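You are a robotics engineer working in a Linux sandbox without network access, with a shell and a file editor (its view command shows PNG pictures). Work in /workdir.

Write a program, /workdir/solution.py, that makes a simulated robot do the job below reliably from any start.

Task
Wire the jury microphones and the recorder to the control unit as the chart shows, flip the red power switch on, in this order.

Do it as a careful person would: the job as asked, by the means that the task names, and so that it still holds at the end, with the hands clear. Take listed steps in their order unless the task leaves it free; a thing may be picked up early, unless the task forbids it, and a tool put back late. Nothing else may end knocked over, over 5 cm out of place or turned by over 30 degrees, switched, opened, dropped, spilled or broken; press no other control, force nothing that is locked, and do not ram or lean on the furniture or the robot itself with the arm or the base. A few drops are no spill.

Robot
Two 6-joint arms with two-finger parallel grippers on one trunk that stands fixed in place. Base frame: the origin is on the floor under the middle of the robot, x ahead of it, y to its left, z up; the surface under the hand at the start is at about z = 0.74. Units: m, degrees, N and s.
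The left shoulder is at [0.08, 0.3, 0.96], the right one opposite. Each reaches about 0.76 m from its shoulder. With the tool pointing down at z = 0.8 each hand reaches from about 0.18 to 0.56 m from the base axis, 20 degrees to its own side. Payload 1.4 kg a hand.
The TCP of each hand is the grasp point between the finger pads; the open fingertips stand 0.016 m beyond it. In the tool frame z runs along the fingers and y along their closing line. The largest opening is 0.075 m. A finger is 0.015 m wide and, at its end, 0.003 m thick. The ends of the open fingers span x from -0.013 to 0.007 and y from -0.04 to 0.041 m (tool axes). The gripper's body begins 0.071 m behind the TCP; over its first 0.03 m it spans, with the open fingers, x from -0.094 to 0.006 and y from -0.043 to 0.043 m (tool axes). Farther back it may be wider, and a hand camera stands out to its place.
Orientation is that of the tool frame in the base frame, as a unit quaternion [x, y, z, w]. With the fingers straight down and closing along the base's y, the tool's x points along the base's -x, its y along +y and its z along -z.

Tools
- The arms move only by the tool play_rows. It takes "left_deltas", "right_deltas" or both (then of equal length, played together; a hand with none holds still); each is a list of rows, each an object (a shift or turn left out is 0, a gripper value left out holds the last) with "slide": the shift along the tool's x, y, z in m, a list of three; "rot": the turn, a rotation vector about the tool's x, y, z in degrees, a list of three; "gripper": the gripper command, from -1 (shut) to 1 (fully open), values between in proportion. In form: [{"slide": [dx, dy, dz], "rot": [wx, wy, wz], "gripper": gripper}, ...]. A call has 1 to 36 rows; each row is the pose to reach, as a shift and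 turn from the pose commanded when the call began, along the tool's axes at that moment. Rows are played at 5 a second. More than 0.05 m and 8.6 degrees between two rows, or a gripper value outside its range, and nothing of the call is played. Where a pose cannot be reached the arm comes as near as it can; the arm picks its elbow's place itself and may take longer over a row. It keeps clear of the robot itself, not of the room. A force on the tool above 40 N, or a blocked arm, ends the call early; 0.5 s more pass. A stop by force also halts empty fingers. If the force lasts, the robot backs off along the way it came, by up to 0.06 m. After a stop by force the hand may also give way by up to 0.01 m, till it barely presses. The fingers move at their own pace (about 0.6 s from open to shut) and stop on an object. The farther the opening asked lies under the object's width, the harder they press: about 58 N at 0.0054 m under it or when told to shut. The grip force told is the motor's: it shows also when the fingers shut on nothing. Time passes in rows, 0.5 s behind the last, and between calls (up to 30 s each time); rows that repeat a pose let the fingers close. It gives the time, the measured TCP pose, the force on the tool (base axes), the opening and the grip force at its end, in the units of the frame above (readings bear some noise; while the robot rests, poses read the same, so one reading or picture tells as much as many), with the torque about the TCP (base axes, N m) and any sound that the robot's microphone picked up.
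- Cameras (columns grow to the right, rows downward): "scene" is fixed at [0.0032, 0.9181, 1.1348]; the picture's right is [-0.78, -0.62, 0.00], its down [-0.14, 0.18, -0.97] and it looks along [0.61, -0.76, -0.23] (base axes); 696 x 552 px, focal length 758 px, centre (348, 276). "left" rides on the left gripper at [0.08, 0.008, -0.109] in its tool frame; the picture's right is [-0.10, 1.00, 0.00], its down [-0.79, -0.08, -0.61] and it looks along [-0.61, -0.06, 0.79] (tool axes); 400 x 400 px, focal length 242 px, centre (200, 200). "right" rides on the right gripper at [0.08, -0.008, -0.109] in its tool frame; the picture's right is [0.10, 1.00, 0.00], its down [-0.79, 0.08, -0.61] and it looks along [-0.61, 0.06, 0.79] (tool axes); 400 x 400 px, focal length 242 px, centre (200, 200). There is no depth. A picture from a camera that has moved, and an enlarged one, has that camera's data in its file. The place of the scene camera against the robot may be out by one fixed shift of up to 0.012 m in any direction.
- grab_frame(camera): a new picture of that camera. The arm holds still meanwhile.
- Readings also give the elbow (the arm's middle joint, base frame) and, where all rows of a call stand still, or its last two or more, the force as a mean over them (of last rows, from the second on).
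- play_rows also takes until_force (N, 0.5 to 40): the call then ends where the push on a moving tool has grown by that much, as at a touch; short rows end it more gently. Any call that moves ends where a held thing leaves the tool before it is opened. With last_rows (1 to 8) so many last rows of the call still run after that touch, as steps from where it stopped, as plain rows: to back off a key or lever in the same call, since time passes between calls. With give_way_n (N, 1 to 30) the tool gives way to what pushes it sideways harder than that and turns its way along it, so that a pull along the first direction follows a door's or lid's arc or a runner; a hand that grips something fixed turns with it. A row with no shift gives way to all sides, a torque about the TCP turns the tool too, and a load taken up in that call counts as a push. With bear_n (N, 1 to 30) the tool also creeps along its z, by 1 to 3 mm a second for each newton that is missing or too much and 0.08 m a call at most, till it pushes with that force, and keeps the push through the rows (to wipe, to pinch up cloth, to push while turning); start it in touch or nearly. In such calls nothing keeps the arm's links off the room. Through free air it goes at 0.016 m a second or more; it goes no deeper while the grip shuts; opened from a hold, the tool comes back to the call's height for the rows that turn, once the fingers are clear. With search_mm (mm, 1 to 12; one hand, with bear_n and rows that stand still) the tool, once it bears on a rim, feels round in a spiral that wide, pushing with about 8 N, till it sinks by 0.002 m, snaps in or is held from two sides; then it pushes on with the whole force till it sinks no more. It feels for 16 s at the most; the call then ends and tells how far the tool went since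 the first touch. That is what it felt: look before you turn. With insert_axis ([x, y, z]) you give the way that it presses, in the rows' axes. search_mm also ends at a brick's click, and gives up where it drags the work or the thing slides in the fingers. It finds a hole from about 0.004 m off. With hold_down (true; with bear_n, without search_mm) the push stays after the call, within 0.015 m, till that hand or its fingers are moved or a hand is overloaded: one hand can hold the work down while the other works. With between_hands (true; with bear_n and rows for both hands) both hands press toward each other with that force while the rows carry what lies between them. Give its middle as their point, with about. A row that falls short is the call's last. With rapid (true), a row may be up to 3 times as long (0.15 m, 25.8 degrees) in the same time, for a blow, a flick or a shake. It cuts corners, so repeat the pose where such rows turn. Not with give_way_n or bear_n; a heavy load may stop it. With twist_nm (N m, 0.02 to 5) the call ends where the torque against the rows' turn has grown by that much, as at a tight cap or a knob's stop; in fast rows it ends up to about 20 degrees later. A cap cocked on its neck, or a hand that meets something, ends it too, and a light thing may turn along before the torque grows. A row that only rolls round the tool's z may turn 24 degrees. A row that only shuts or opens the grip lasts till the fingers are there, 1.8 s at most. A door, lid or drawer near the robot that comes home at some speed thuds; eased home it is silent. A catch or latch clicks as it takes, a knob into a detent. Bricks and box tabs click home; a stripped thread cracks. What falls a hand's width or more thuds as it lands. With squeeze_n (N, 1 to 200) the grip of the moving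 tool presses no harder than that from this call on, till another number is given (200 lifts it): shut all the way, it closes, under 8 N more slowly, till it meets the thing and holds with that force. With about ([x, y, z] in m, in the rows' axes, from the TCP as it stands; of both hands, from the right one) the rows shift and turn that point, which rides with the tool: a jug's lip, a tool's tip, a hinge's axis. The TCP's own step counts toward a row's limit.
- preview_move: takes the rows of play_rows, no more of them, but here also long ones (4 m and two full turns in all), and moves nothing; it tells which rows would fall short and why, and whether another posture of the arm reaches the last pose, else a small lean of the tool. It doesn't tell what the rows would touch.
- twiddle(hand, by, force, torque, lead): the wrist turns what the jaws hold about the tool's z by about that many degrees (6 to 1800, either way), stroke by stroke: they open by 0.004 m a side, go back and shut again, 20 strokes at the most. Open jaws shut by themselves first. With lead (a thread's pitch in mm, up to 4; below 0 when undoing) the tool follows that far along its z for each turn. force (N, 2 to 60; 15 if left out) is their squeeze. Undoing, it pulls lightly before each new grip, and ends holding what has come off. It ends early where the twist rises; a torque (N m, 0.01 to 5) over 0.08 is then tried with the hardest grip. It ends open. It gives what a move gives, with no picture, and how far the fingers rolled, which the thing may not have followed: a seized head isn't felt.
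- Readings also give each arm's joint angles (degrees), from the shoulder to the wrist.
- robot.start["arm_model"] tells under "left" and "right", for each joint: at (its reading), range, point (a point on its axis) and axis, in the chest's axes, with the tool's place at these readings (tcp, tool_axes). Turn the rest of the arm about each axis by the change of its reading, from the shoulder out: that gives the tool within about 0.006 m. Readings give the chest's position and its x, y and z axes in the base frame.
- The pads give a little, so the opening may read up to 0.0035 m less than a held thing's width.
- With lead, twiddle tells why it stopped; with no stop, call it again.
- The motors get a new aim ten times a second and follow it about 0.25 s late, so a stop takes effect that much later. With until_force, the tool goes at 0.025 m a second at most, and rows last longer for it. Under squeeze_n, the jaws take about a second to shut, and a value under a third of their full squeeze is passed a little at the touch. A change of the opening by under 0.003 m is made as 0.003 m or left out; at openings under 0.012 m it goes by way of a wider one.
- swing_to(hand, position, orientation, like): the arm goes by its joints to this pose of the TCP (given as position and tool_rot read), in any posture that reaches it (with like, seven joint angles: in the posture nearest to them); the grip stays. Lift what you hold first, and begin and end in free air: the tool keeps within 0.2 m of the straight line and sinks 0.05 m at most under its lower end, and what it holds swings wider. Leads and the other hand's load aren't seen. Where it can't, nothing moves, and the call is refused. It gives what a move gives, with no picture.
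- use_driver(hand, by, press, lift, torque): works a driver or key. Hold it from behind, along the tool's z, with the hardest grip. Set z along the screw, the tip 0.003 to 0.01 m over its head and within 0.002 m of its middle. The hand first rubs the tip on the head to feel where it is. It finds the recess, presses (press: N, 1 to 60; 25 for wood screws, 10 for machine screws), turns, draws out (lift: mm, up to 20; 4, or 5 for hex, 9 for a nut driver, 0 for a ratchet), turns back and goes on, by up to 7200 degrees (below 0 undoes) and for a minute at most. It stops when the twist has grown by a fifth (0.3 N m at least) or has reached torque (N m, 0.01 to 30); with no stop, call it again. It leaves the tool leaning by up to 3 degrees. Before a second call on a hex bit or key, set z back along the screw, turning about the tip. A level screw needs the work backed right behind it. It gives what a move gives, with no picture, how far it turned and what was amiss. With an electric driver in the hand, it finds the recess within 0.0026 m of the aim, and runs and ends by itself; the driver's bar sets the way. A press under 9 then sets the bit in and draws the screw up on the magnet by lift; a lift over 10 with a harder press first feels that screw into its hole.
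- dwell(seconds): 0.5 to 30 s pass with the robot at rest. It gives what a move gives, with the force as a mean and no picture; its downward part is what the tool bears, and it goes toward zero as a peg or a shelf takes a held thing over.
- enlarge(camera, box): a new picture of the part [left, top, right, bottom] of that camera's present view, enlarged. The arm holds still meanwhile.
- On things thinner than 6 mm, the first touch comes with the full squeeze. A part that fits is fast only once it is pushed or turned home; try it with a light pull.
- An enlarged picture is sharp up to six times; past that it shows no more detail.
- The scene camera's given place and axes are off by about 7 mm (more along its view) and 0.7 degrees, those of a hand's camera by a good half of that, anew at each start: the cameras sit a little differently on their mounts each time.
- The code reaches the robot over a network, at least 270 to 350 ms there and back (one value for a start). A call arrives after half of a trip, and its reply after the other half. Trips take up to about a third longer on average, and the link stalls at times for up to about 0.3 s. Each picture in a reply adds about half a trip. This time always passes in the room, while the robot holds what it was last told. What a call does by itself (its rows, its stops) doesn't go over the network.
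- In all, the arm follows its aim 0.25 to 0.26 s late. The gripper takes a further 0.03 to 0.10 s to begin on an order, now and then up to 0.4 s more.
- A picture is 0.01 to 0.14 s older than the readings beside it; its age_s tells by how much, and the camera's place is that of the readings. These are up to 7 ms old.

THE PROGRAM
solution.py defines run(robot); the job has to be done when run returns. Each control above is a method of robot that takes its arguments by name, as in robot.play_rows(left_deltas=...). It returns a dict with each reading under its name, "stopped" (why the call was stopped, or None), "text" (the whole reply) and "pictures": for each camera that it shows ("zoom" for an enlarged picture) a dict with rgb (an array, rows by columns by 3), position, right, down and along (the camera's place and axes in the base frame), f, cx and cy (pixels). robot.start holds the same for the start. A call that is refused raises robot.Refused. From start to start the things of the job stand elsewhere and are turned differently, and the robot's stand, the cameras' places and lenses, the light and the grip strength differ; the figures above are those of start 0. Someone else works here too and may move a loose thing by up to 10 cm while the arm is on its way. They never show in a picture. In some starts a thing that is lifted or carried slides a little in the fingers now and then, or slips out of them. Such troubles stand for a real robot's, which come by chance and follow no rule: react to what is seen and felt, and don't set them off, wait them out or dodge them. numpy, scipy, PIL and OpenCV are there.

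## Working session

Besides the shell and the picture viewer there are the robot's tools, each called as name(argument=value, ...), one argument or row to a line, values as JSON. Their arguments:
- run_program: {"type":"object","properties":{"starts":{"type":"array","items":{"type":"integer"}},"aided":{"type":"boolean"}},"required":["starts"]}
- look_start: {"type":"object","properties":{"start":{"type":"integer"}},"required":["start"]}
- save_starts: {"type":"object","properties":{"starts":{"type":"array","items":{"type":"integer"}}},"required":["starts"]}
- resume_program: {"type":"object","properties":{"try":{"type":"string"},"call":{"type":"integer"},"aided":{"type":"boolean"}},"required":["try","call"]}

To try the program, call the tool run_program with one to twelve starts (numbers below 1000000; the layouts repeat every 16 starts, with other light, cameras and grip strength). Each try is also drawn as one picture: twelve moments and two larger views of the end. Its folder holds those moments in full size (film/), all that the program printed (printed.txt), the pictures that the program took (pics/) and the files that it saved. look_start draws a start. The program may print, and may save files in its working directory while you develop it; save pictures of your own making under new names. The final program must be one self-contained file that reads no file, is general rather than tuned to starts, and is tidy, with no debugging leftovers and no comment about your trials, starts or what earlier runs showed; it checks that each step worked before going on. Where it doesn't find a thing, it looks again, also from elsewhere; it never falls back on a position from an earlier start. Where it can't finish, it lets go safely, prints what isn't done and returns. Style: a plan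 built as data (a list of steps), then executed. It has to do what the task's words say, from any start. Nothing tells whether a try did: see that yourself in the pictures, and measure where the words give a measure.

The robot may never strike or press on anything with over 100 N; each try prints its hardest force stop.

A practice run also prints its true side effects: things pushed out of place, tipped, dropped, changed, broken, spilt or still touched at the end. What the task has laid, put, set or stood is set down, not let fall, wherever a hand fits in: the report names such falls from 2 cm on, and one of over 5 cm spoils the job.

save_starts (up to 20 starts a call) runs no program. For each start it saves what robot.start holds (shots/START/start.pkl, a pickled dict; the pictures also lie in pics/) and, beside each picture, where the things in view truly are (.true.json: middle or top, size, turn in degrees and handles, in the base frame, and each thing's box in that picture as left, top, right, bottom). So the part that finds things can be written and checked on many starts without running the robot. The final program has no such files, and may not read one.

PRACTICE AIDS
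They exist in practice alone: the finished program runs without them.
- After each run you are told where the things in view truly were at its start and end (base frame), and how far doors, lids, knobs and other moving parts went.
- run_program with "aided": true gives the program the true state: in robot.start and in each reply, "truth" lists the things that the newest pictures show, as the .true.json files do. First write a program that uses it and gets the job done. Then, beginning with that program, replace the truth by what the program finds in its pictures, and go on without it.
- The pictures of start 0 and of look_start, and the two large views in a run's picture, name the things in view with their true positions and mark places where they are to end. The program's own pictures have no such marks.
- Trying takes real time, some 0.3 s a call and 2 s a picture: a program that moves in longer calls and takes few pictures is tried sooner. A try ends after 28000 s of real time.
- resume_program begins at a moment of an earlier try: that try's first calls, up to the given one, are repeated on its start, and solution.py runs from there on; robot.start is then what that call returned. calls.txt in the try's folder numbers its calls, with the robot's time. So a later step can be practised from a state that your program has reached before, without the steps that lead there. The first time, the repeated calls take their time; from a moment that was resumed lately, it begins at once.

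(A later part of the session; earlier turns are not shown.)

```bash
cd /workdir && sed -n 1,330p src/p7_job.py
```

```text
# ----------------------------------------------------------------------- job

class Job:
    def __init__(self, robot):
        self.arms = {side: Arm(robot, side) for side in ("left", "right")}
        self.room = Room(self.arms)
        self.home = set()
        self.pairs = {}
        self.loose, self.maps = [], []
        self.mate = None
        self.anchor = None
        self.grasp = None
        self.busy = None
        self.setbacks = 0
        self.dice = np.random.default_rng(0)

    def use(self, arm):
        """Give one arm the table; the other waits at its own side."""
        if self.busy not in (None, arm):
            self.park()
        self.busy = arm
        return arm

    def park(self):
        self.busy.travel(hand_pose(0.30, 0.36 * self.busy.sign, 0.95, 15))
        self.busy = None

    def arm_for(self, point):
        return self.use(self.arms["left" if point[1] > -0.02 else "right"])

    # ---- survey

    def calibrate_hand(self, side):
        arm = self.use(self.arms[side])
        for x, y, z in ((0.33, 0.3, 0.885), (0.28, 0.36, 0.86), (0.36, 0.2, 0.87), (0.3, 0.1, 0.87)):
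            arm.travel(hand_pose(x, y * arm.sign, z, 0), gap=OPEN)
            mount = fit_fingers(Picture(arm.zoom([100, 80, 300, 280]), arm))
            if mount is not None:
                arm.mount = mount
                return
        raise Trouble(f"the {side} camera doesn't show its fingertips")

    def find_boxes(self, side, names):
        """Find these boxes, which stand in this order from left to right."""
        arm = self.use(self.arms[side])
        sighted = {BOXES[name]: [] for name in names}
        for x, y, yaw in ((0.36, 0.22, 0), (0.36, 0.36, 0), (0.36, 0.08, 0), (0.3, 0.28, 10), (0.3, 0.14, -10)):
            arm.travel(hand_pose(x, y * arm.sign, 0.92, 36, yaw * arm.sign), gap=0)
            picture = arm.wide_picture()
            for kind, found in sighted.items():
                found += [(score, np.mean(list(sockets.values()), axis=0)[1], picture, sockets)
                          for score, sockets in sight_boxes(picture, kind)[:4] if score > kind.least_score]
            rows = [row for row in itertools.product(*(sighted[BOXES[name]] for name in names))
                    if all(0.11 < left[1] - right[1] < 0.27 for left, right in zip(row, row[1:]))]
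            if rows:
                row = dict(zip(names, max(rows, key=lambda row: sum(box[0] for box in row))))
                for source in dict.fromkeys(box[2] for box in row.values()):
                    self.room.introduce(source, {name: box[3] for name, box in row.items() if box[2] is source})
            if self.room.known.issuperset(names):
                return
        raise Trouble("not found: " + ", ".join(name for name in names if name not in self.room.known))

    def measure_boxes(self, side, names):
        """Look at these boxes from close by; that also calibrates the arm."""
        arm = self.use(self.arms[side])
        for name in names:
            self.view_box(arm, name)

    def view_box(self, arm, name):
        """Measure a box by its free sockets, wherever it has got to."""
        x, y, _ = self.room.box(name).p
        views = [hand_pose(x - back, y + offset, 0.87, 40, yaw)
                 for back, offset, yaw in ((0.12, 0, 0), (0.12, 0.04, -15), (0.12, -0.04, 15), (0.2, 0, 0), (0.16, 0, 0))]
        for attempt, _ in enumerate(arm.visit(views, 0)):
            picture = arm.wide_picture()
            seen = self.room.observe([picture], reach=20 * MM)
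            if any(box == name for box, _ in seen) or attempt and self.room.find_again(picture, name):
                return
        raise Trouble(f"the {name} isn't where it was")

    def sight_leads(self, kind):
        """The loose plugs of this kind, and the pictures that show them."""
        expected = sum(colour == kind.colour for colour, *_ in LEADS) * 2 - list(self.room.plugged.values()).count(kind)
        plugs, pictures = [], []
        for back, y, z in ((0.255, 0.18, 1.0), (0.21, 0.06, 0.95), (0.25, 0.32, 0.96)):
            for arm in sorted(self.arms.values(), key=lambda arm: arm is not self.busy):
                views = [hand_pose(self.room.front_line() - back, y * arm.sign, z, tilt) for tilt in (12, 18, 24)]
                for _ in itertools.islice(self.use(arm).visit(views, 0), 1):
                    pictures.append(arm.wide_picture())
                    plugs += sight_plugs(pictures[-1], kind, self.room.in_open)
            plugs = distinct_plugs(plugs)
            if sum(plug.score > 0.7 for plug in plugs) >= expected:
                break
        return plugs[:expected or None], pictures

    def pair_plugs(self, kind, fixed=None):
        """Pair the loose plugs into leads; fixed is the seated end of a lead whose other end is loose."""
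        self.loose, self.maps = self.sight_leads(kind)
        for plug in self.loose:
            plug.anchor = find_anchor(self.maps, plug, self.room)
        plugs = self.loose + [fixed] * (fixed is not None)
        costs = np.zeros((len(plugs), len(plugs)))
        if len(plugs) > 2:
            traced = np.min([[trace_cable(picture, plug, plugs, self.room.in_open) for plug in plugs]
                             for picture in self.maps], axis=0)
            for (i, one), (j, other) in itertools.combinations(enumerate(plugs), 2):
                costs[i, j] = min(30, traced[i, j], traced[j, i]) + min(15, self.unlikeness(one, other, fixed))
        best = min(pairings(list(range(len(plugs)))), key=lambda pairs: sum(costs[pair] for pair in pairs))
        pairs = [(plugs[i], plugs[j]) for i, j in best]
        if fixed is None:
            self.pairs[kind] = pairs
        return pairs

    def unlikeness(self, one, other, fixed):
        """How badly two plugs fit to being one lead, going by how they lie and by the last pairing."""
        def strayed(plug, earlier):
            return (np.linalg.norm(plug.middle - earlier.middle) / (20 * MM)) ** 2

        if other is fixed:
            return min(5, strayed(one, self.mate))
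        earlier = [order for pair in self.pairs.get(one.kind, []) for order in (pair, pair[::-1])]
        return min([side_by_side(one, other)] + [strayed(one, a) + strayed(other, b) + 2 for a, b in earlier])

    # ---- wiring

    def connect(self, colour, left, right):
        """Join two sockets with a lead."""
        kind = PLUGS[colour]
        self.setbacks = 0
        for _ in range(20):
            filled = [socket for socket in (left, right) if socket in self.room.plugged]
            unsure = [socket for socket in filled if socket not in self.home]
            try:
                for name, _ in (left, right) * (self.setbacks > 0):
                    if self.room.free_sockets(name):
                        self.room.loosen(name, 5 * MM, 0.05)
                        self.view_box(self.arm_for(self.room.box(name).p), name)
                if unsure:
                    self.press_again(unsure[0])
                elif not filled:
                    self.plug_in(*self.first_end(kind, left, right))
                elif len(filled) == 1:
                    self.plug_in(*self.second_end(kind, filled[0], left, right))
                else:
                    return
            except Trouble as trouble:
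                print(f"{' '.join(left)} to {' '.join(right)}: {trouble}; trying again")
                self.setbacks += 1
                self.let_go()
        raise Trouble("too many tries")

    def first_end(self, kind, left, right):
        """Choose the lead for two sockets, and the plug to begin with. Gives that plug and its socket.

        A pinned lead serves the socket next to where it is pinned. Otherwise the lead farthest right and in front
        is taken, so that the cable stays uncrossed and the other plug free.
        """
        def rank(pair):
            homes = [self.room.nearest_socket(plug.anchor, kind.colour) for plug in pair if plug.anchor is not None]
            claim = sum(-1 if home in (left, right) else home not in self.room.plugged for home in homes)
            return claim + sum(plug.pose.apply([-0.04, 0, 0]) @ [0.5, 1, 0] for plug in pair)

        pairs = self.pair_plugs(kind)
        if not pairs:
            raise Trouble(f"no {kind.colour} lead in sight")
        one, other = min(pairs, key=rank)
        if one.pose.inverse().apply(other.middle)[1] > other.pose.inverse().apply(one.middle)[1]:
            one, other = other, one
        options = [(one, left, other), (other, right, one)]
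        if self.room.socket(*left).p[1] - other.middle[1] < one.middle[1] - self.room.socket(*right).p[1]:
            options.reverse()
        for short, long in ((one, other), (other, one)):
            if short.anchor is not None and long.anchor is None:
                near, far = sorted((left, right), key=lambda socket: abs(self.room.socket(*socket).p[1] - short.anchor[1]))
                options = [(long, far, short), (short, near, long)]
        plug, socket, self.mate = options[self.setbacks // 4 % 2]
        return plug, socket

    def second_end(self, kind, done, left, right):
        fixed = Plug(kind, self.room.socket(*done), 1.0)
        for plug, other in self.pair_plugs(kind, fixed):
            if other is fixed and plug is not fixed:
                self.mate = plug
                return plug, right if done == left else left
        raise Trouble("the lead's loose end isn't in sight")

    def plug_in(self, plug, socket):
        if self.room.beneath(plug.pose.apply([plug.kind.tip, 0, 0])):
            self.room.plugged[self.room.nearest_socket(plug.pose.p, plug.kind.colour)] = plug.kind
            raise Trouble("that plug is in a socket already")
        self.anchor = plug.anchor
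        grasp = self.pick(plug, socket) if self.setbacks % 4 != 2 or plug.anchor is not None else None
        if grasp is None:
            self.tug(plug)
            raise Trouble("the plug had to be drawn into the open")
        if not self.fit_to_insert(grasp, socket):
            return self.set_down(grasp, plug, socket)
        mouth = self.line_up(grasp, socket)
        for sideways, upward in AIMS:
            grasp.arm.approach(grasp.tool_for(mouth.advanced(-grasp.kind.tip - 21 * MM)))
            mouth = self.sight_socket(grasp, socket, mouth.p) or mouth
            aim, push = mouth.advanced(0, sideways, upward), Push(grasp)
            if push.feed(aim) or push.is_stuck():
                push.press(aim.p[2])
                if self.end_push(push, socket):
                    return
            self.room.loosen(socket[0], 3 * MM, 0.02)
            grasp.arm.move(grasp.tool_for(mouth.advanced(-grasp.kind.tip - self.leeway)), stride=10 * MM)
        raise Trouble("the plug doesn't go in")

    @property
    def leeway(self):
        """How far a carried plug keeps from the boxes; less where its cable is pinned."""
        return 42 * MM if self.anchor is None else 27 * MM

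    def end_push(self, push, socket):
        """Ease off, and leave the plug if the socket has taken it. Gives whether it has."""
        arm, name = push.arm, socket[0]
        if not (arm.clicked or push.is_stuck()):
            self.room.plugged.pop(socket, None)
            return False
        push.relax()
        if arm.clicked:
            self.home.add(socket)
        self.room.follow(*socket, push.grasp.plug)
        self.room.plugged[socket] = push.grasp.kind
        self.setbacks = 0
        self.release()
        if self.room.free_sockets(name):
            self.view_box(arm, name)
        return True

    def view_plugged(self, arm, socket):
        """The plug in this socket as seen from above, or None if it isn't there."""
        kind = self.room.plugged[socket]
        plug = Plug(kind, self.room.socket(*socket), 1.0)
        views = [hand_pose(*plug.middle + [-back, 0, 0.085], tilt, yaw)
                 for back, tilt, yaw in ((0.01, 18, 0), (0.03, 25, 15), (0.03, 25, -15), (0.07, 35, 0))]
        for _ in arm.visit(views, 0.05):
            picture = arm.close_picture(plug.middle, 0.11)
            pose = slide_outline(picture, kind, plug.pose, 25 * MM)[1]
            pose, agreed = fit_plug([picture], kind, pose, np.r_[10 * MM, 10 * MM, 4 * MM, np.radians([4, 3, 8])])
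            if agreed > 0.5 and pose.p[2] > TABLE + 18 * MM:
                return Plug(kind, pose, agreed)
        return None

    def press_again(self, socket):
        """Take a fresh, flatter grip on a plug that hasn't clicked, and push it home."""
        arm = self.arm_for(self.room.socket(*socket).p)
        plug = self.view_plugged(arm, socket)
        if plug is None:
            del self.room.plugged[socket]
            raise Trouble("the plug has fallen out")
        mouth = self.room.socket(*socket)
        plug.pose = level_pose(*plug.pose.p[:2], mouth.p[2], plug.pose.yaw)
        grasps = [make_grasp(arm, plug, tilt, 0, 0, plug.kind.width + 12 * MM, 0) for tilt in (48, 40, GRASP_TILT)]
        self.take(next((grasp for grasp in grasps if arm.reaches(grasp.tool)), grasps[-1]), plug)
        push = Push(self.grasp)
        push.press(mouth.p[2])
        if not self.end_push(push, socket):
            raise Trouble("the plug has come out")

    def fit_to_insert(self, grasp, socket):
        tool = grasp.tool_for(self.room.socket(*socket))
        points = tool.apply(hand_points(grasp.arm, grasp.kind.width))
        return (self.room.clearance(points) > 3 * MM and points[:, 2].min() > TABLE + 12 * MM
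                and abs(hand_numbers(tool)[4]) < 45 and grasp.arm.reaches(tool)
                and grasp.arm.reaches(tool.shifted([-0.07, 0, 0.02])))

    def whim(self):
        """A random cost that lets other options have their chance after setbacks."""
        return self.dice.random() * min(self.setbacks, 3)

    def choose_grasp(self, plug, socket, arms, picture=None):
        """The handiest grasp that keeps clear of the boxes and, with a picture, of other leads; None if there is none."""
        options = []
        for arm, tilt, twist, cant in itertools.product(
                arms, (GRASP_TILT, 15, 0), (0, -10, 10, -20, 20, 180, 165, 195), (0, -9, 9, -20, 20)):
            cost = ((GRASP_TILT - tilt) / 15 + min(abs(twist), abs(twist - 180)) / 8 + (cant / 9) ** 2 + self.whim()
                    + max(10 * (tilt < GRASP_TILT), 16 * (abs(twist) > 90)) - 3 * arm.sign * self.room.socket(*socket).p[1])
            roll = np.clip(plug.roll, -35, 35) * (abs(plug.roll) > 6)
            options.append((cost, arm, tilt, twist, cant + (roll if abs(twist) < 90 else -roll)))
        crossed = crossings(picture, plug) if picture else []
        best, least = None, np.inf
        for cost, arm, tilt, twist, lean in sorted(options, key=lambda option: option[0]):
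            if cost >= least:
                break
            grasp = make_grasp(arm, plug, tilt, twist, lean, plug.kind.width + 14 * MM, 1.5 * MM)
            turned = plug.pose.nudged(np.r_[0, 0, 0, 0, 0, -np.clip(plug.pose.yaw, -0.8, 0.8)])
            if not (arm.reaches(grasp.tool) and arm.reaches(grasp.tool_for(turned))):
                continue
            if tilt == GRASP_TILT and abs(twist) < 90 and not self.fit_to_insert(grasp, socket):
                cost += 10
            for play, floor in itertools.product(np.array([14, 10, 7]) * MM, (1.5 * MM, 5 * MM)):
                sweep = plug.kind.length * abs(np.sin(np.radians(twist))) / 2
                grasp = make_grasp(arm, plug, tilt, twist, lean, plug.kind.width + play + sweep, floor)
                extra = self.grasp_cost(grasp, plug, socket, picture, crossed, floor > 2 * MM)
                total = cost + extra + (14 * MM - play) / (7 * MM) + self.whim()
                if total < least:
                    best, least = grasp, total
        return best

    def grasp_cost(self, grasp, plug, socket, picture, crossed, high):
        """How tight a grasp is among the things around. Where a cable crosses the plug, this also sets its run-in."""
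        runs = [(0.0, 0.0, 4 * (len(crossed) > 0))]
        if len(crossed) and abs(wrap(np.radians(hand_numbers(grasp.tool)[4]) - plug.pose.yaw)) < 0.1:
            onward = plug.pose.inverse().apply(self.room.socket(*socket).advanced(-0.07).p)[0] > -0.03
            runs += [(max(0.0, crossed.max() + GRASP_BACK + 22 * MM), 0.0, 2 * (not onward)),
                     (min(0.0, crossed.min() + GRASP_BACK - 22 * MM), plug.kind.tip + 10 * MM - crossed.min(), 2 * onward)]
        points = grasp.tool.apply(hand_points(grasp.arm, grasp.gap))
        for grasp.run_in, grasp.run_out, cost in sorted(runs, key=lambda run: run[2]):
            shifts = np.outer([0, grasp.run_in / 2, grasp.run_in, -grasp.run_out], grasp.heading)
            room = self.room.clearance((points + shifts[:, None]).reshape(-1, 3))
            covered, blocked = clutter(picture, plug, grasp) if picture else (0, False)
            if room > 1.5 * MM and not blocked:
                return cost + 4 * max(0, 1 - room / (8 * MM)) + (2 + 5 * covered if high else min(60 * covered, 8))
        return np.inf

    def measure_plug(self, plug, picture, reach):
        """Fit a plug to a close picture. Unless it was clearly raised, it is expected to lie level on the table."""
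        pose, kind = plug.pose, plug.kind
        if plug.middle[2] < TABLE + kind.height / 2 + 4 * MM:
            level = level_pose(*plug.middle[:2], TABLE + kind.height / 2, pose.yaw)
            pose = Pose(level.R @ turn([np.radians(plug.roll), 0, 0]), level.p).advanced(*-kind.middle)
        if reach:
            pose = slide_outline(picture, kind, pose, reach)[1]
        pose, agreed = fit_plug([picture], kind, pose, np.r_[10 * MM, 10 * MM, 2 * MM, np.radians([8, 4, 15])])
        if agreed < 0.5:
```

```bash
cd /workdir && sed -n 331,700p src/p7_job.py; cat src/p8_plan.py
```

```text
            raise Trouble("the plug isn't where it was")
        return Plug(kind, pose, agreed)

    def pick(self, plug, socket):
        """Take a loose plug. Gives the grasp, or None if the fingers have no room there."""
        grasp = self.choose_grasp(plug, socket, self.arms.values())
        if grasp is None:
            return None
        arm = self.use(grasp.arm)
        views = overhead(plug.middle, hand_numbers(grasp.tool)[4])
        arm.travel(next(filter(arm.reaches, views), raised(grasp.tool, TRAVEL_HEIGHT)), gap=0.05)
        above = arm.close_picture(plug.middle, 0.12)
        above.mark_plugs(plug.middle)
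        plug = self.measure_plug(plug, above, 20 * MM)
        grasp = self.choose_grasp(plug, socket, [arm], above)
        if grasp:
            self.take(grasp, plug)
        return grasp

    def take(self, grasp, plug):
        """Go down to a plug, look once more, and close the fingers on it."""
        arm, hover = grasp.arm, grasp.rise * (0.034 if grasp.run_in else 0.022)
        arm.move(grasp.tool.shifted(grasp.rise * 0.07), grasp.tool.shifted(hover), gap=grasp.gap, stride=18 * MM)
        nearer = self.measure_plug(plug, arm.close_picture(plug.middle, 0.07), 0)
        shift = nearer.middle - plug.middle
        if np.linalg.norm(shift) > 8 * MM:
            raise Trouble("the plug has moved")
        grasp.tool = grasp.tool.shifted(shift * [1, 1, 0])
        if grasp.run_in:
            arm.approach(grasp.start.shifted(hover), grasp.start.shifted(grasp.rise * 0.016))
        arm.land(grasp.start, grasp.tool)
        if arm.tool.p[2] - grasp.tool.p[2] > 6 * MM:
            raise Trouble("something lies under the fingers")
        self.grasp = grasp
        grasp.held = grasp.held.shifted((arm.tool.inverse() @ grasp.tool).p * [1, 0, 1])
        arm.set_fingers(0)
        try:
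            if not -2.2 * MM < arm.gap - plug.kind.width < 1.2 * MM:
                raise Trouble(f"the fingers closed to {arm.gap / MM:.1f} mm")
            self.measure_held(grasp)
        except Trouble:
            self.release()
            raise
        if grasp.run_out:
            arm.haul(arm.tool.shifted(UP * 4 * MM - grasp.run_out * grasp.heading))

    def tug(self, plug):
        """Pinch the cable behind a plug that is hard to get at, and draw the plug into the open."""
        spot = plug.pose.apply([-0.06, 0, 0])
        arm, yaw = self.arm_for(spot), np.degrees(plug.pose.yaw)
        views = [view for heading in (yaw, yaw / 2, 0) for view in overhead(spot, heading, -0.015)]
        for _ in itertools.islice(arm.visit(views, 0.05), 2):
            picture = arm.close_picture(spot, 0.2)
            seen = self.measure_plug(plug, picture, 20 * MM)
            pinches = sorted(self.pinches(arm, picture, seen), key=lambda pinch: pinch[0])
            pinch = next((pinch for pinch in pinches if arm.reaches(pinch[1])), None)
            if pinch:
                break
        else:
            raise Trouble("no way to get at the plug or its cable")
        _, tool, point, heading = pinch
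        shift = self.way_out(arm, tool, seen.middle, point, heading)
        arm.move(tool.shifted(UP * 0.07), tool.shifted(UP * 0.02), gap=PINCH_GAP)
        arm.land(tool)
        arm.set_fingers(0)
        try:
            if not 0.4 * MM < arm.gap < 6 * MM:
                raise Trouble("the fingers missed the cable")
            arm.haul(tool.shifted(UP * 0.008 + shift / 6), tool.shifted(UP * 0.012 + shift))
        finally:
            arm.set_fingers(PINCH_GAP)

    def pinches(self, arm, picture, plug):
        """Hand poses that pinch this plug's cable clear of the boxes, as (cost, pose, point, heading)."""
        for (cost, point, heading), tilt, lean, way in itertools.product(
                cable_grips(picture, plug, self.room.in_open), (8, 22), (0, -18, 18), (1, -1)):
            tool = hand_pose(0, 0, 0, tilt, np.degrees(np.arctan2(way * heading[1], way * heading[0])), lean)
            tool = tool.shifted(point - 4 * MM * way * heading - tool.apply(FINGERTIP))
            points = tool.apply(hand_points(arm, PINCH_GAP))
            sink = points[:, 2].min() - TABLE - 0.3 * MM
            if self.room.clearance(points - UP * sink) > 3 * MM:
                yield cost + tilt / 15 + abs(lean) / 6 + self.whim(), tool.shifted(-UP * sink), point, heading

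    def way_out(self, arm, tool, middle, point, heading):
        """How to shift a pinched cable so that its plug comes to lie clear of the boxes and their cables."""
        options = []
        points = tool.apply(hand_points(arm, PINCH_GAP))
        for angle, length in itertools.product(np.radians(np.arange(-100, 101, 20)), (0.05, 0.075, 0.1)):
            shift = -length * turn(UP * angle) @ heading
            end = trailed(middle, point, shift)
            free = min(self.room.clearance(points + share * shift) for share in (0.3, 0.6, 1))
            if free > 3 * MM and arm.reaches(tool.shifted(shift)):
                cables = [self.room.socket(*socket).inverse().apply(end)[1] for socket in self.room.plugged]
                off_band = [abs(self.room.front_line() - 0.125 - x) for x in (end[0], (point + shift)[0] + 0.02)]
                options.append((np.clip(1 - np.abs(cables) / 0.05, 0, 1).sum() * 4 + (max(off_band) / 0.05) ** 2
                                + abs(angle) / 2 + 10 * length + self.whim() / 2, shift))
        if not options:
            raise Trouble("no room to draw the plug out")
        return min(options, key=lambda option: option[0])[1]

    def measure_held(self, grasp):
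        """Measure how the plug sits in the fingers. Gives the picture."""
        if grasp.arm.gap < grasp.kind.width - 5 * MM:
            raise Trouble("the plug has slipped out")
        picture = grasp.arm.close_picture(grasp.plug.p, 0.075)
        held, agreed = fit_held(picture, grasp.kind, grasp.held)
        if agreed < 0.45:
            raise Trouble("the plug isn't square in the fingers")
        grasp.held = held
        return picture

    def bring(self, grasp, target):
        """Carry the plug low over the table to this pose."""
        start = grasp.plug
        lifted = start.shifted(grasp.rise * 0.02) if start.p[2] < TABLE + 25 * MM else start
        line = self.room.front_line(*sorted((start.p[1], target.p[1]))) - grasp.kind.tip - self.leeway
        ends = [raised(level_pose(min(pose.p[0], line), *pose.p[1:], pose.yaw), CARRY_HEIGHT) for pose in (lifted, target)]
        grasp.arm.haul(*map(grasp.tool_for, (lifted, *ends, target)))

    def sight_socket(self, grasp, socket, expected, search=False):
        """Measure the held plug and its socket. Gives the socket's pose as this view has it, or None if it is hidden."""
        picture = self.measure_held(grasp)
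        if abs(grasp.plug.inverse().apply(expected)[1]) > 20 * MM:
            picture = grasp.arm.close_picture(expected, 0.13)
        picture.cover((picture.tool @ grasp.held).apply(grasp.kind.metal))
        if search:
            self.room.loosen(socket[0], 12 * MM, 0.1)
            seen = self.room.observe([picture], [socket[0]], reach=26 * MM, depths=np.arange(12, -40, -12) * MM)
        else:
            self.room.loosen(socket[0], 1 * MM, 0.005)
            seen = self.room.observe([picture], [socket[0]], reach=14 * MM)
        return grasp.arm.tool @ picture.tool.inverse() @ self.room.socket(*socket) if socket in seen else None

    def line_up(self, grasp, socket):
        """Bring the plug before its socket, by way of a place beside it if the fingers hide it. Gives the socket's pose."""
        back = -grasp.kind.tip - self.leeway
        for offset, height in ((0, 0), (-0.042, 0.02), (0.048, 0.02), (-0.055, 0.035)):
            mouth = self.room.socket(*socket)
            self.bring(grasp, mouth.advanced(back, offset * grasp.arm.sign, height))
            seen = self.sight_socket(grasp, socket, mouth.p, search=grasp.arm.strained or offset != 0)
            if seen and (offset or np.linalg.norm(seen.p - mouth.p) > 6 * MM):
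                grasp.arm.haul(grasp.tool_for(seen.advanced(back)))
            if seen:
                return seen
        raise Trouble("the socket isn't where it was")

    def places(self, grasp, yaws, former=None):
        """The poses in which a held plug can be laid down, those nearby and in the clear first."""
        kind, plug, options = grasp.kind, grasp.plug, []
        ground = lanes(np.zeros(3), [1, 0], np.arange(-kind.tail, kind.tip + 8 * MM, 3 * MM), np.arange(1.5, 23, 3) * MM)
        for x, y, yaw in itertools.product(np.arange(-75, 31, 15) * MM, np.arange(-80, 81, 20) * MM, yaws):
            place = level_pose(plug.p[0] + x, plug.p[1] + y, TABLE + kind.height / 2, yaw)
            points, tail = place.apply(ground.reshape(-1, 3)), place.apply([-kind.tail, 0, 0])
            covered = np.max([picture.sample("is lead", points) for picture in self.maps], axis=0)
            if former is not None:
                covered *= np.abs(former.pose.inverse().apply(points)[:, 1]) > kind.width / 2 + 5 * MM
            cost = 30 * covered.mean() + np.linalg.norm(tail - plug.apply([-kind.tail, 0, 0])) / 0.05 + 1.5 * abs(yaw)
            cost += max(0, self.room.front_line() - 0.16 - place.p[0]) / 0.02
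            if self.anchor is not None:
                cost += max(0, np.linalg.norm(tail - self.anchor) + 0.02 - LEASH) / (8 * MM)
            options.append((cost, place))
        for _, place in sorted(options, key=lambda option: option[0]):
            tool = grasp.resting(place)
            if (self.room.clearance(place.apply(np.vstack([kind.metal, kind.relief]))) > 14 * MM
                    and self.room.clearance(tool.apply(hand_points(grasp.arm, kind.width + 10 * MM))) > 4 * MM
                    and grasp.arm.reaches(tool)):
                yield place

    def is_handy(self, plug, socket):
        """Whether a plug that lies so can be taken and inserted with one grip."""
        grasps = [make_grasp(arm, plug, GRASP_TILT, 0, 0, plug.kind.width + 14 * MM, 1.5 * MM) for arm in self.arms.values()]
        return any(self.room.clearance(grasp.tool.apply(hand_points(grasp.arm, grasp.gap))) > 8 * MM
                   and grasp.arm.reaches(grasp.tool) and self.fit_to_insert(grasp, socket) for grasp in grasps)

    def set_down(self, grasp, former, socket):
        """Lay the plug down where it can be taken in the right way, or else as near to that as the wrist turns."""
        yaw = grasp.plug.yaw
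        yaws = np.sign(yaw) * np.arange(0, max(abs(yaw) - 0.3, 0.1), np.radians(15))
        places = list(itertools.islice(self.places(grasp, yaws, former), 40))
        if not places:
            raise Trouble("no room to lay the plug down")
        place = next((place for place in places if self.is_handy(Plug(grasp.kind, place, 1.0), socket)),
                     min(places, key=lambda place: abs(place.yaw)))
        self.lay(grasp, place)

    def lay(self, grasp, place):
        start = grasp.plug
        lifted = start.shifted(grasp.rise * max(0, TABLE + 26 * MM - start.p[2]))
        grasp.arm.haul(grasp.tool_for(lifted), grasp.tool_for(raised(place, TABLE + 26 * MM)))
        grasp.arm.land(grasp.resting(place))
        self.release()

    def release(self):
        self.grasp.arm.set_fingers(self.grasp.kind.width + 10 * MM)
        self.grasp = None
        self.withdraw()

    def withdraw(self):
        """Lift the open hand straight away from the table."""
        arm = self.busy
        if arm and arm.tool.p[2] < TRAVEL_HEIGHT - 0.02:
            arm.command = arm.read_tool
            arm.steer(arm.read_tool.shifted([-0.004, 0, 0.02]), raised(arm.read_tool.shifted([-0.02, 0, 0]), TRAVEL_HEIGHT),
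                      stride=12 * MM)

    def let_go(self):
        """Lay down whatever is held, and lift the hand clear."""
        grasp = self.grasp
        if grasp is None:
            return self.withdraw()
        arm, plug = grasp.arm, grasp.plug
        arm.command = arm.read_tool
        if plug.p[2] > TABLE + 14 * MM and arm.gap > 3 * MM:
            line = self.room.front_line(plug.p[1], plug.p[1]) - grasp.kind.tip - 0.02
            back = level_pose(min(plug.p[0], line), *plug.p[1:], plug.yaw)
            arm.steer(arm.as_read(grasp.tool_for(back)), stride=10 * MM)
            place = next(self.places(grasp, [plug.yaw]), back)
            above, rest = grasp.tool_for(raised(place, plug.p[2])), grasp.resting(place)
            if arm.steer(arm.as_read(above), arm.as_read(rest.shifted(UP * 8 * MM)), stride=10 * MM):
                arm.steer(arm.as_read(rest), stride=2 * MM)
        self.release()

    def check_wiring(self):
        """Make sure that no plug lies loose; put back any that has come out."""
        for _ in range(3):
            if not any(plug.score > 0.65 for kind in PLUGS.values() for plug in self.sight_leads(kind)[0]):
                return
            for socket in sorted(self.room.plugged, key=lambda socket: self.room.socket(*socket).p[1]):
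                if self.view_plugged(self.arm_for(self.room.socket(*socket).p), socket) is None:
                    print(f"{' '.join(socket)} is empty")
                    del self.room.plugged[socket]
                    self.home.discard(socket)
            if len(self.home) == 2 * len(LEADS):
                return
            for lead in LEADS:
                self.connect(*lead)
        raise Trouble("plugs keep coming out")

    # ---- switch

    def view_switch(self, arm):
        box = self.room.box("control")
        views = [hand_pose(*box.apply(KNOB + [-back, offset, 0.08]), tilt, np.degrees(box.yaw))
                 for back, offset, tilt in ((0, 0, 18), (0.02, 0.02, 25), (0.02, -0.02, 25), (0.04, 0, 32))]
        for _ in arm.visit(views, OPEN):
            seen = sight_knob(arm.close_picture(box.apply(KNOB), 0.12), box)
            if seen:
                return seen
        raise Trouble("the switch isn't in sight")

    def switch_on(self):
        """Grip the knob and slide it to ON, bearing down on it so that the unit stays put."""
        arm = self.arm_for(self.room.box("control").p)
        for attempt in range(4):
            knob, on = self.view_switch(arm)
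            if on:
                return
            tools = [hand_pose(*knob.apply([-5 * MM, 0, 14 * MM]), tilt, np.degrees(knob.yaw)) for tilt in (20, 26, 32)]
            tool = next(filter(arm.reaches, tools), tools[-1])
            arm.move(tool.shifted(UP * 0.025), gap=0.034)
            arm.approach(tool)
            arm.set_fingers(0)
            start, slack, arm.clicked = arm.read_tool, arm.slack, False
            way = -knob.R[:, 1]
            for force in np.arange(3, arm.strongest(knob.p, way), 1.5):
                slid = (arm.read_tool.p - start.p) @ way
                if slid - 0.4 * MM * force > KNOB_TRAVEL + 4 * MM or arm.gap < KNOB_SIZE[1] / 2:
                    break
                clicked = arm.clicked
                load = arm.yielding(knob.p, force * way - max(0, force - 4) * (1 + attempt / 2) * UP)
                if not arm.steer(start.shifted((slid + 2 * MM) * way) @ load @ slack, stride=10 * MM) or clicked:
                    break
            arm.steer(arm.read_tool @ slack, stride=15 * MM)
            arm.set_fingers(0.034)
            arm.move(arm.tool.shifted(UP * 0.03), stride=15 * MM)
        if not self.view_switch(arm)[1]:
            raise Trouble("the switch doesn't stay at ON")


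# ---------------------------------------------------------------------- plan

LEADS = [
    ("red", ("recorder", "IN"), ("control", "REC")),
    ("blue", ("microphone 2", "OUT"), ("microphone 3", "IN")),
    ("blue", ("microphone 1", "OUT"), ("microphone 2", "IN")),
    ("blue", ("control", "MICS"), ("microphone 1", "IN")),
]

PLAN = [
    ("calibrate the left hand", Job.calibrate_hand, ("left",)),
    ("find the recorder and the control unit", Job.find_boxes, ("left", ["recorder", "control"])),
    ("calibrate the right hand", Job.calibrate_hand, ("right",)),
    ("find the microphones", Job.find_boxes, ("right", ["microphone 1", "microphone 2", "microphone 3"])),
    ("measure from the right", Job.measure_boxes, ("right", ["microphone 3", "microphone 2", "microphone 1"])),
    ("measure from the left", Job.measure_boxes, ("left", ["recorder", "control", "microphone 1"])),
    *[(f"join {' '.join(left)} to {' '.join(right)}", Job.connect, (colour, left, right)) for colour, left, right in LEADS],
    ("check the wiring", Job.check_wiring, ()),
    ("flip the power switch on", Job.switch_on, ()),
]


def run(robot):
    job = Job(robot)
    for number, (title, step, arguments) in enumerate(PLAN):
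        try:
            step(job, *arguments)
        except (Trouble, robot.Refused) as trouble:
            print(f"Could not {title}: {trouble}")
            print("Not done: " + "; ".join(title for title, *_ in PLAN[number:]))
            job.let_go()
            break
    job.park()
```

```bash
cd /workdir && cat dev/ed.py dev/lib.py dev/capture.py dev/replay.py dev/sum.py dev/notes.py dev/tr.sh; ls
```

```text
import re
class F:
    def __init__(s,n):
        import glob; s.p=glob.glob('/workdir/src/p%d_*.py'%n)[0]; s.s=open(s.p).read()
    def r(s,a,b):
        assert s.s.count(a)==1,(s.s.count(a),a); s.s=s.s.replace(a,b); open(s.p,'w').write(s.s); return s
    def d(s,name,new):
        """replace a whole def"""
        m=list(re.finditer(r'^( *)def %s\('%name,s.s,re.M)); assert len(m)==1,(name,len(m)); m=m[0]; ind=len(m.group(1))
        e=re.compile(r'^ {0,%d}[^ \n]'%ind,re.M).search(s.s,s.s.index('\n',m.end())+1); end=e.start() if e else len(s.s)
        old=s.s[m.start():end]; tail=old[len(old.rstrip('\n')):]
        s.s=s.s[:m.start()]+(new.strip('\n')+tail if new else '')+s.s[end:]; open(s.p,'w').write(s.s); return s
import glob,pickle,sys,numpy as np
np.set_printoptions(suppress=True,linewidth=170,precision=2)
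SRC=''.join(open(f).read() for f in sorted(glob.glob('/workdir/src/p*.py')))
exec(compile(SRC,'SRC','exec'),globals())
class FakeRobot:
    def __init__(s,n): s.start=pickle.load(open(f'/workdir/shots/{n}/start.pkl','rb'))
def survey(n):
    L=pickle.load(open(glob.glob(f'/workdir/runs/00[67]_start{n}/log.pkl')[0],'rb'))['pics']
    r=FakeRobot(n); return r,L
def mkpic(p,arm,second=None):
    arm.joints=np.radians(p['q'])[arm.moving]; arm.gap=p.get('gap',0.075)
    pic=Picture(p,arm)
    if second is not None: pic.widen(second)
    return pic
"""capture(run, calls) -> pictures + job state, rebuilt with the present source."""
from replay import *
import numpy as np, copy
def capture(run,upto):
    f='/workdir/dev/cap_%s_%d.pkl'%(run.replace(':','_'),upto)
    if os.path.exists(f): return pickle.load(open(f,'rb'))
    S=[]
    def hooks(G,R):
        def dump(p): return dict(rgb=p.rgb.astype(np.uint8),f=p.f,centre=p.centre,gap=p.gap,side=p.arm.side,mount=(p.arm.mount.R,p.arm.mount.p),pose=(p.pose.R,p.pose.p))
        def room(j): return dict(state=j.room.state.copy(),plugged={k:v.colour for k,v in j.room.plugged.items()})
        J=G['Job']; sl,mp=J.sight_leads,J.measure_plug
        def a(j,kind):
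            o=sl(j,kind); S.append(dict(tag='map',call=R.n,colour=kind.colour,pics=[dump(p) for p in o[1]],plugs=[(p.pose.R,p.pose.p,p.score) for p in o[0]],**room(j))); return o
        def b(j,plug,pics,reach):
            S.append(dict(tag='above' if reach else 'near',call=R.n,colour=plug.kind.colour,pics=[dump(p) for p in pics],plugs=[(plug.pose.R,plug.pose.p,plug.score)],**room(j))); return mp(j,plug,pics,reach)
        J.sight_leads,J.measure_plug=a,b
    replay(run,hooks,upto); pickle.dump(S,open(f,'wb')); return S
def rebuild(G,run,s):
    class Rb: start=load.cache.setdefault(run,None) or load(run)['start']
    load.cache[run]=Rb.start
    job=G['Job'](Rb); r=job.room; r.state=s['state']; r.known=set(G['BOXES']); r.plugged={k:G['PLUGS'][v] for k,v in s['plugged'].items()}
    for side,a in job.arms.items(): a.errors=r.state[r.index[side]]
    P=G['Pose']; pics=[]
    for d in s['pics']:
        p=object.__new__(G['Picture']); p.rgb=d['rgb'].astype(np.float32); p.f=d['f']; p.centre=d['centre']; p.gap=d['gap']; p.arm=job.arms[d['side']]; p.arm.mount=P(*d['mount']); p.pose=P(*d['pose']); p._channels={}; pics.append(p)
    return job,pics,[G['Plug'](G['PLUGS'][s['colour']],P(R,p),sc) for R,p,sc in s['plugs']]
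load.cache={}
if __name__=='__main__':
    for a in sys.argv[1:]: r,u=a.rsplit(':',1); print(a,len(capture(r,int(u))))
"""Replays a logged run through its own solution.py, with hooks."""
import sys,os,tempfile,pickle,io,contextlib; sys.path.insert(0,'/workdir/dev')
from notes import folder,load
class Stop(BaseException): pass
def replay(run,hooks,upto=10**9):
    D=load(run); G={'__name__':'sol'}; exec(compile(open(folder(run)+'/solution.py').read(),'sol','exec'),G)
    class R:
        start=D['start']; n=0
        class Refused(Exception): pass
        def __getattr__(s,name):
            def f(**kw):
                if R.n>=min(upto,len(D['log'])): raise Stop
                nm,k,out=D['log'][R.n]; R.n+=1; assert nm==name,(R.n,nm,name)
                return out
            return f
    hooks(G,R); here=os.getcwd(); os.chdir(tempfile.mkdtemp())
    try:
        with contextlib.redirect_stdout(io.StringIO()): G['_run'](R())
    except Stop: pass
    finally: os.chdir(here)
import sys,glob,re
for d in sorted(glob.glob('/workdir/runs/%03d_start*'%int(sys.argv[1])),key=lambda d:int(d.split('start')[1])):
    if len(sys.argv)>2 and d.split('start')[1] not in sys.argv[2:]: continue
    L=open(d+'/trace.txt').read().splitlines(); out=[]
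    for l in L:
        m=re.match(r'\[(\d+) (\d+)s\] (.*)',l)
        if not m: continue
        c,t,x=m.groups()
        if x.startswith('plug_in'): s=re.findall(r"'([^']*)'",x); out.append('| %s%s%s@%s'%(s[0][0],s[0][-1],s[1],c))
        elif x.startswith('   mouth None'): out.append('?')
        elif x.startswith('stuck False'): pass
        elif x.startswith('   grasp') and 'RUN' in x: out.append('run'+x.split('RUN ')[1].replace(' ','/'))
        elif x.startswith('PUSHED'): w=x.split(); out.append('%s%s%s'%(w[2][0].upper(),w[4],'' if w[5]=='click' else '!NO'))
        elif x.startswith(('set_down','tug','press_again','stuck','REFUSED')): out.append('<%s@%s>'%(x.split(' [')[0][:30],c))
        elif x.startswith('PRINT'): out.append('{%s@%s}'%(x[6:].split(': ',1)[-1].replace('; trying again','').replace('the ','')[:40],c))
        elif x.startswith('knob'): out.append('knob:'+x.split()[-1][:-1].replace('np.','').strip('_'))
        elif 'stopped in' in x: out.append('STOP(%s)@%s'%((re.findall(r'at (\d+ N)',x) or ['blocked'])[0],c))
        elif 'heard' in x and not re.search('snap|click',x): out.append('%s@%s'%(x.split('heard: ')[1][:14],c))
    if len(out)>75: out=out[:75]+['...']+out[-3:]
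    print('==',d.split('start')[1],'%ss'%t,' '.join(out))
import sys,glob,pickle; sys.path.insert(0,'/workdir/dev')
import numpy as np, cv2
from tile import tile
def folder(run):
    r,_,s=run.partition(':'); return sorted(glob.glob(f'/workdir/runs/{int(r):03d}_start{s or "*"}'))[0]
def load(run): return pickle.load(open(folder(run)+'/log.pkl','rb'))
def render(n,size,pts=True):
    im=n['rgb'] if n['rgb'].ndim==3 else cv2.imdecode(n['rgb'],1); k=size/max(im.shape[:2]); im=cv2.resize(im,None,fx=k,fy=k,interpolation=cv2.INTER_AREA if k<1 else cv2.INTER_CUBIC)
    if pts and n.get('pts') is not None:
        for p in np.clip((n['pts']+0.5)*k-0.5,-1000,3000): cv2.circle(im,tuple(np.round(p*16).astype(int).tolist()),12,(255,255,0),-1,cv2.LINE_AA,4)
    cv2.putText(im,f"{n.get('call')} {n['tag']}",(3,14),0,0.5,(0,255,0),1); return im
def pick(run,sel):
    N=[n for n in load(run)['notes'] if 'rgb' in n and not n['tag'].startswith('_held')]
    tags=[s for s in sel if not s[0].isdigit()]; rng=[tuple(map(int,(s.split('-')*2)[:2])) for s in sel if s[0].isdigit()]
    return [n for n in N if (not tags or any(t in n['tag'] for t in tags)) and (not rng or any(a<=n['call']<=b for a,b in rng))]
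if __name__=='__main__':
    tile([render(n,int(sys.argv[3])) for n in pick(sys.argv[1],sys.argv[4:])],'/workdir/dev/t.png',int(sys.argv[2]))
#!/bin/bash
# tr.sh RUN START A B
awk -v a=$3 -v b=$4 '{c=substr($1,2)+0; if (c>=a && c<=b) print}' /workdir/runs/$(printf %03d $1)_start$2/trace.txt | grep -v "^\[[0-9]* [0-9]*s\]       f " | grep -v fit_held | sed 's/^\[\([0-9]*\) [0-9]*s\] */\1 /; s/  */ /g' | cut -c1-${5:-190}
dev
pics
runs
shots
solution.py
src
start0
```

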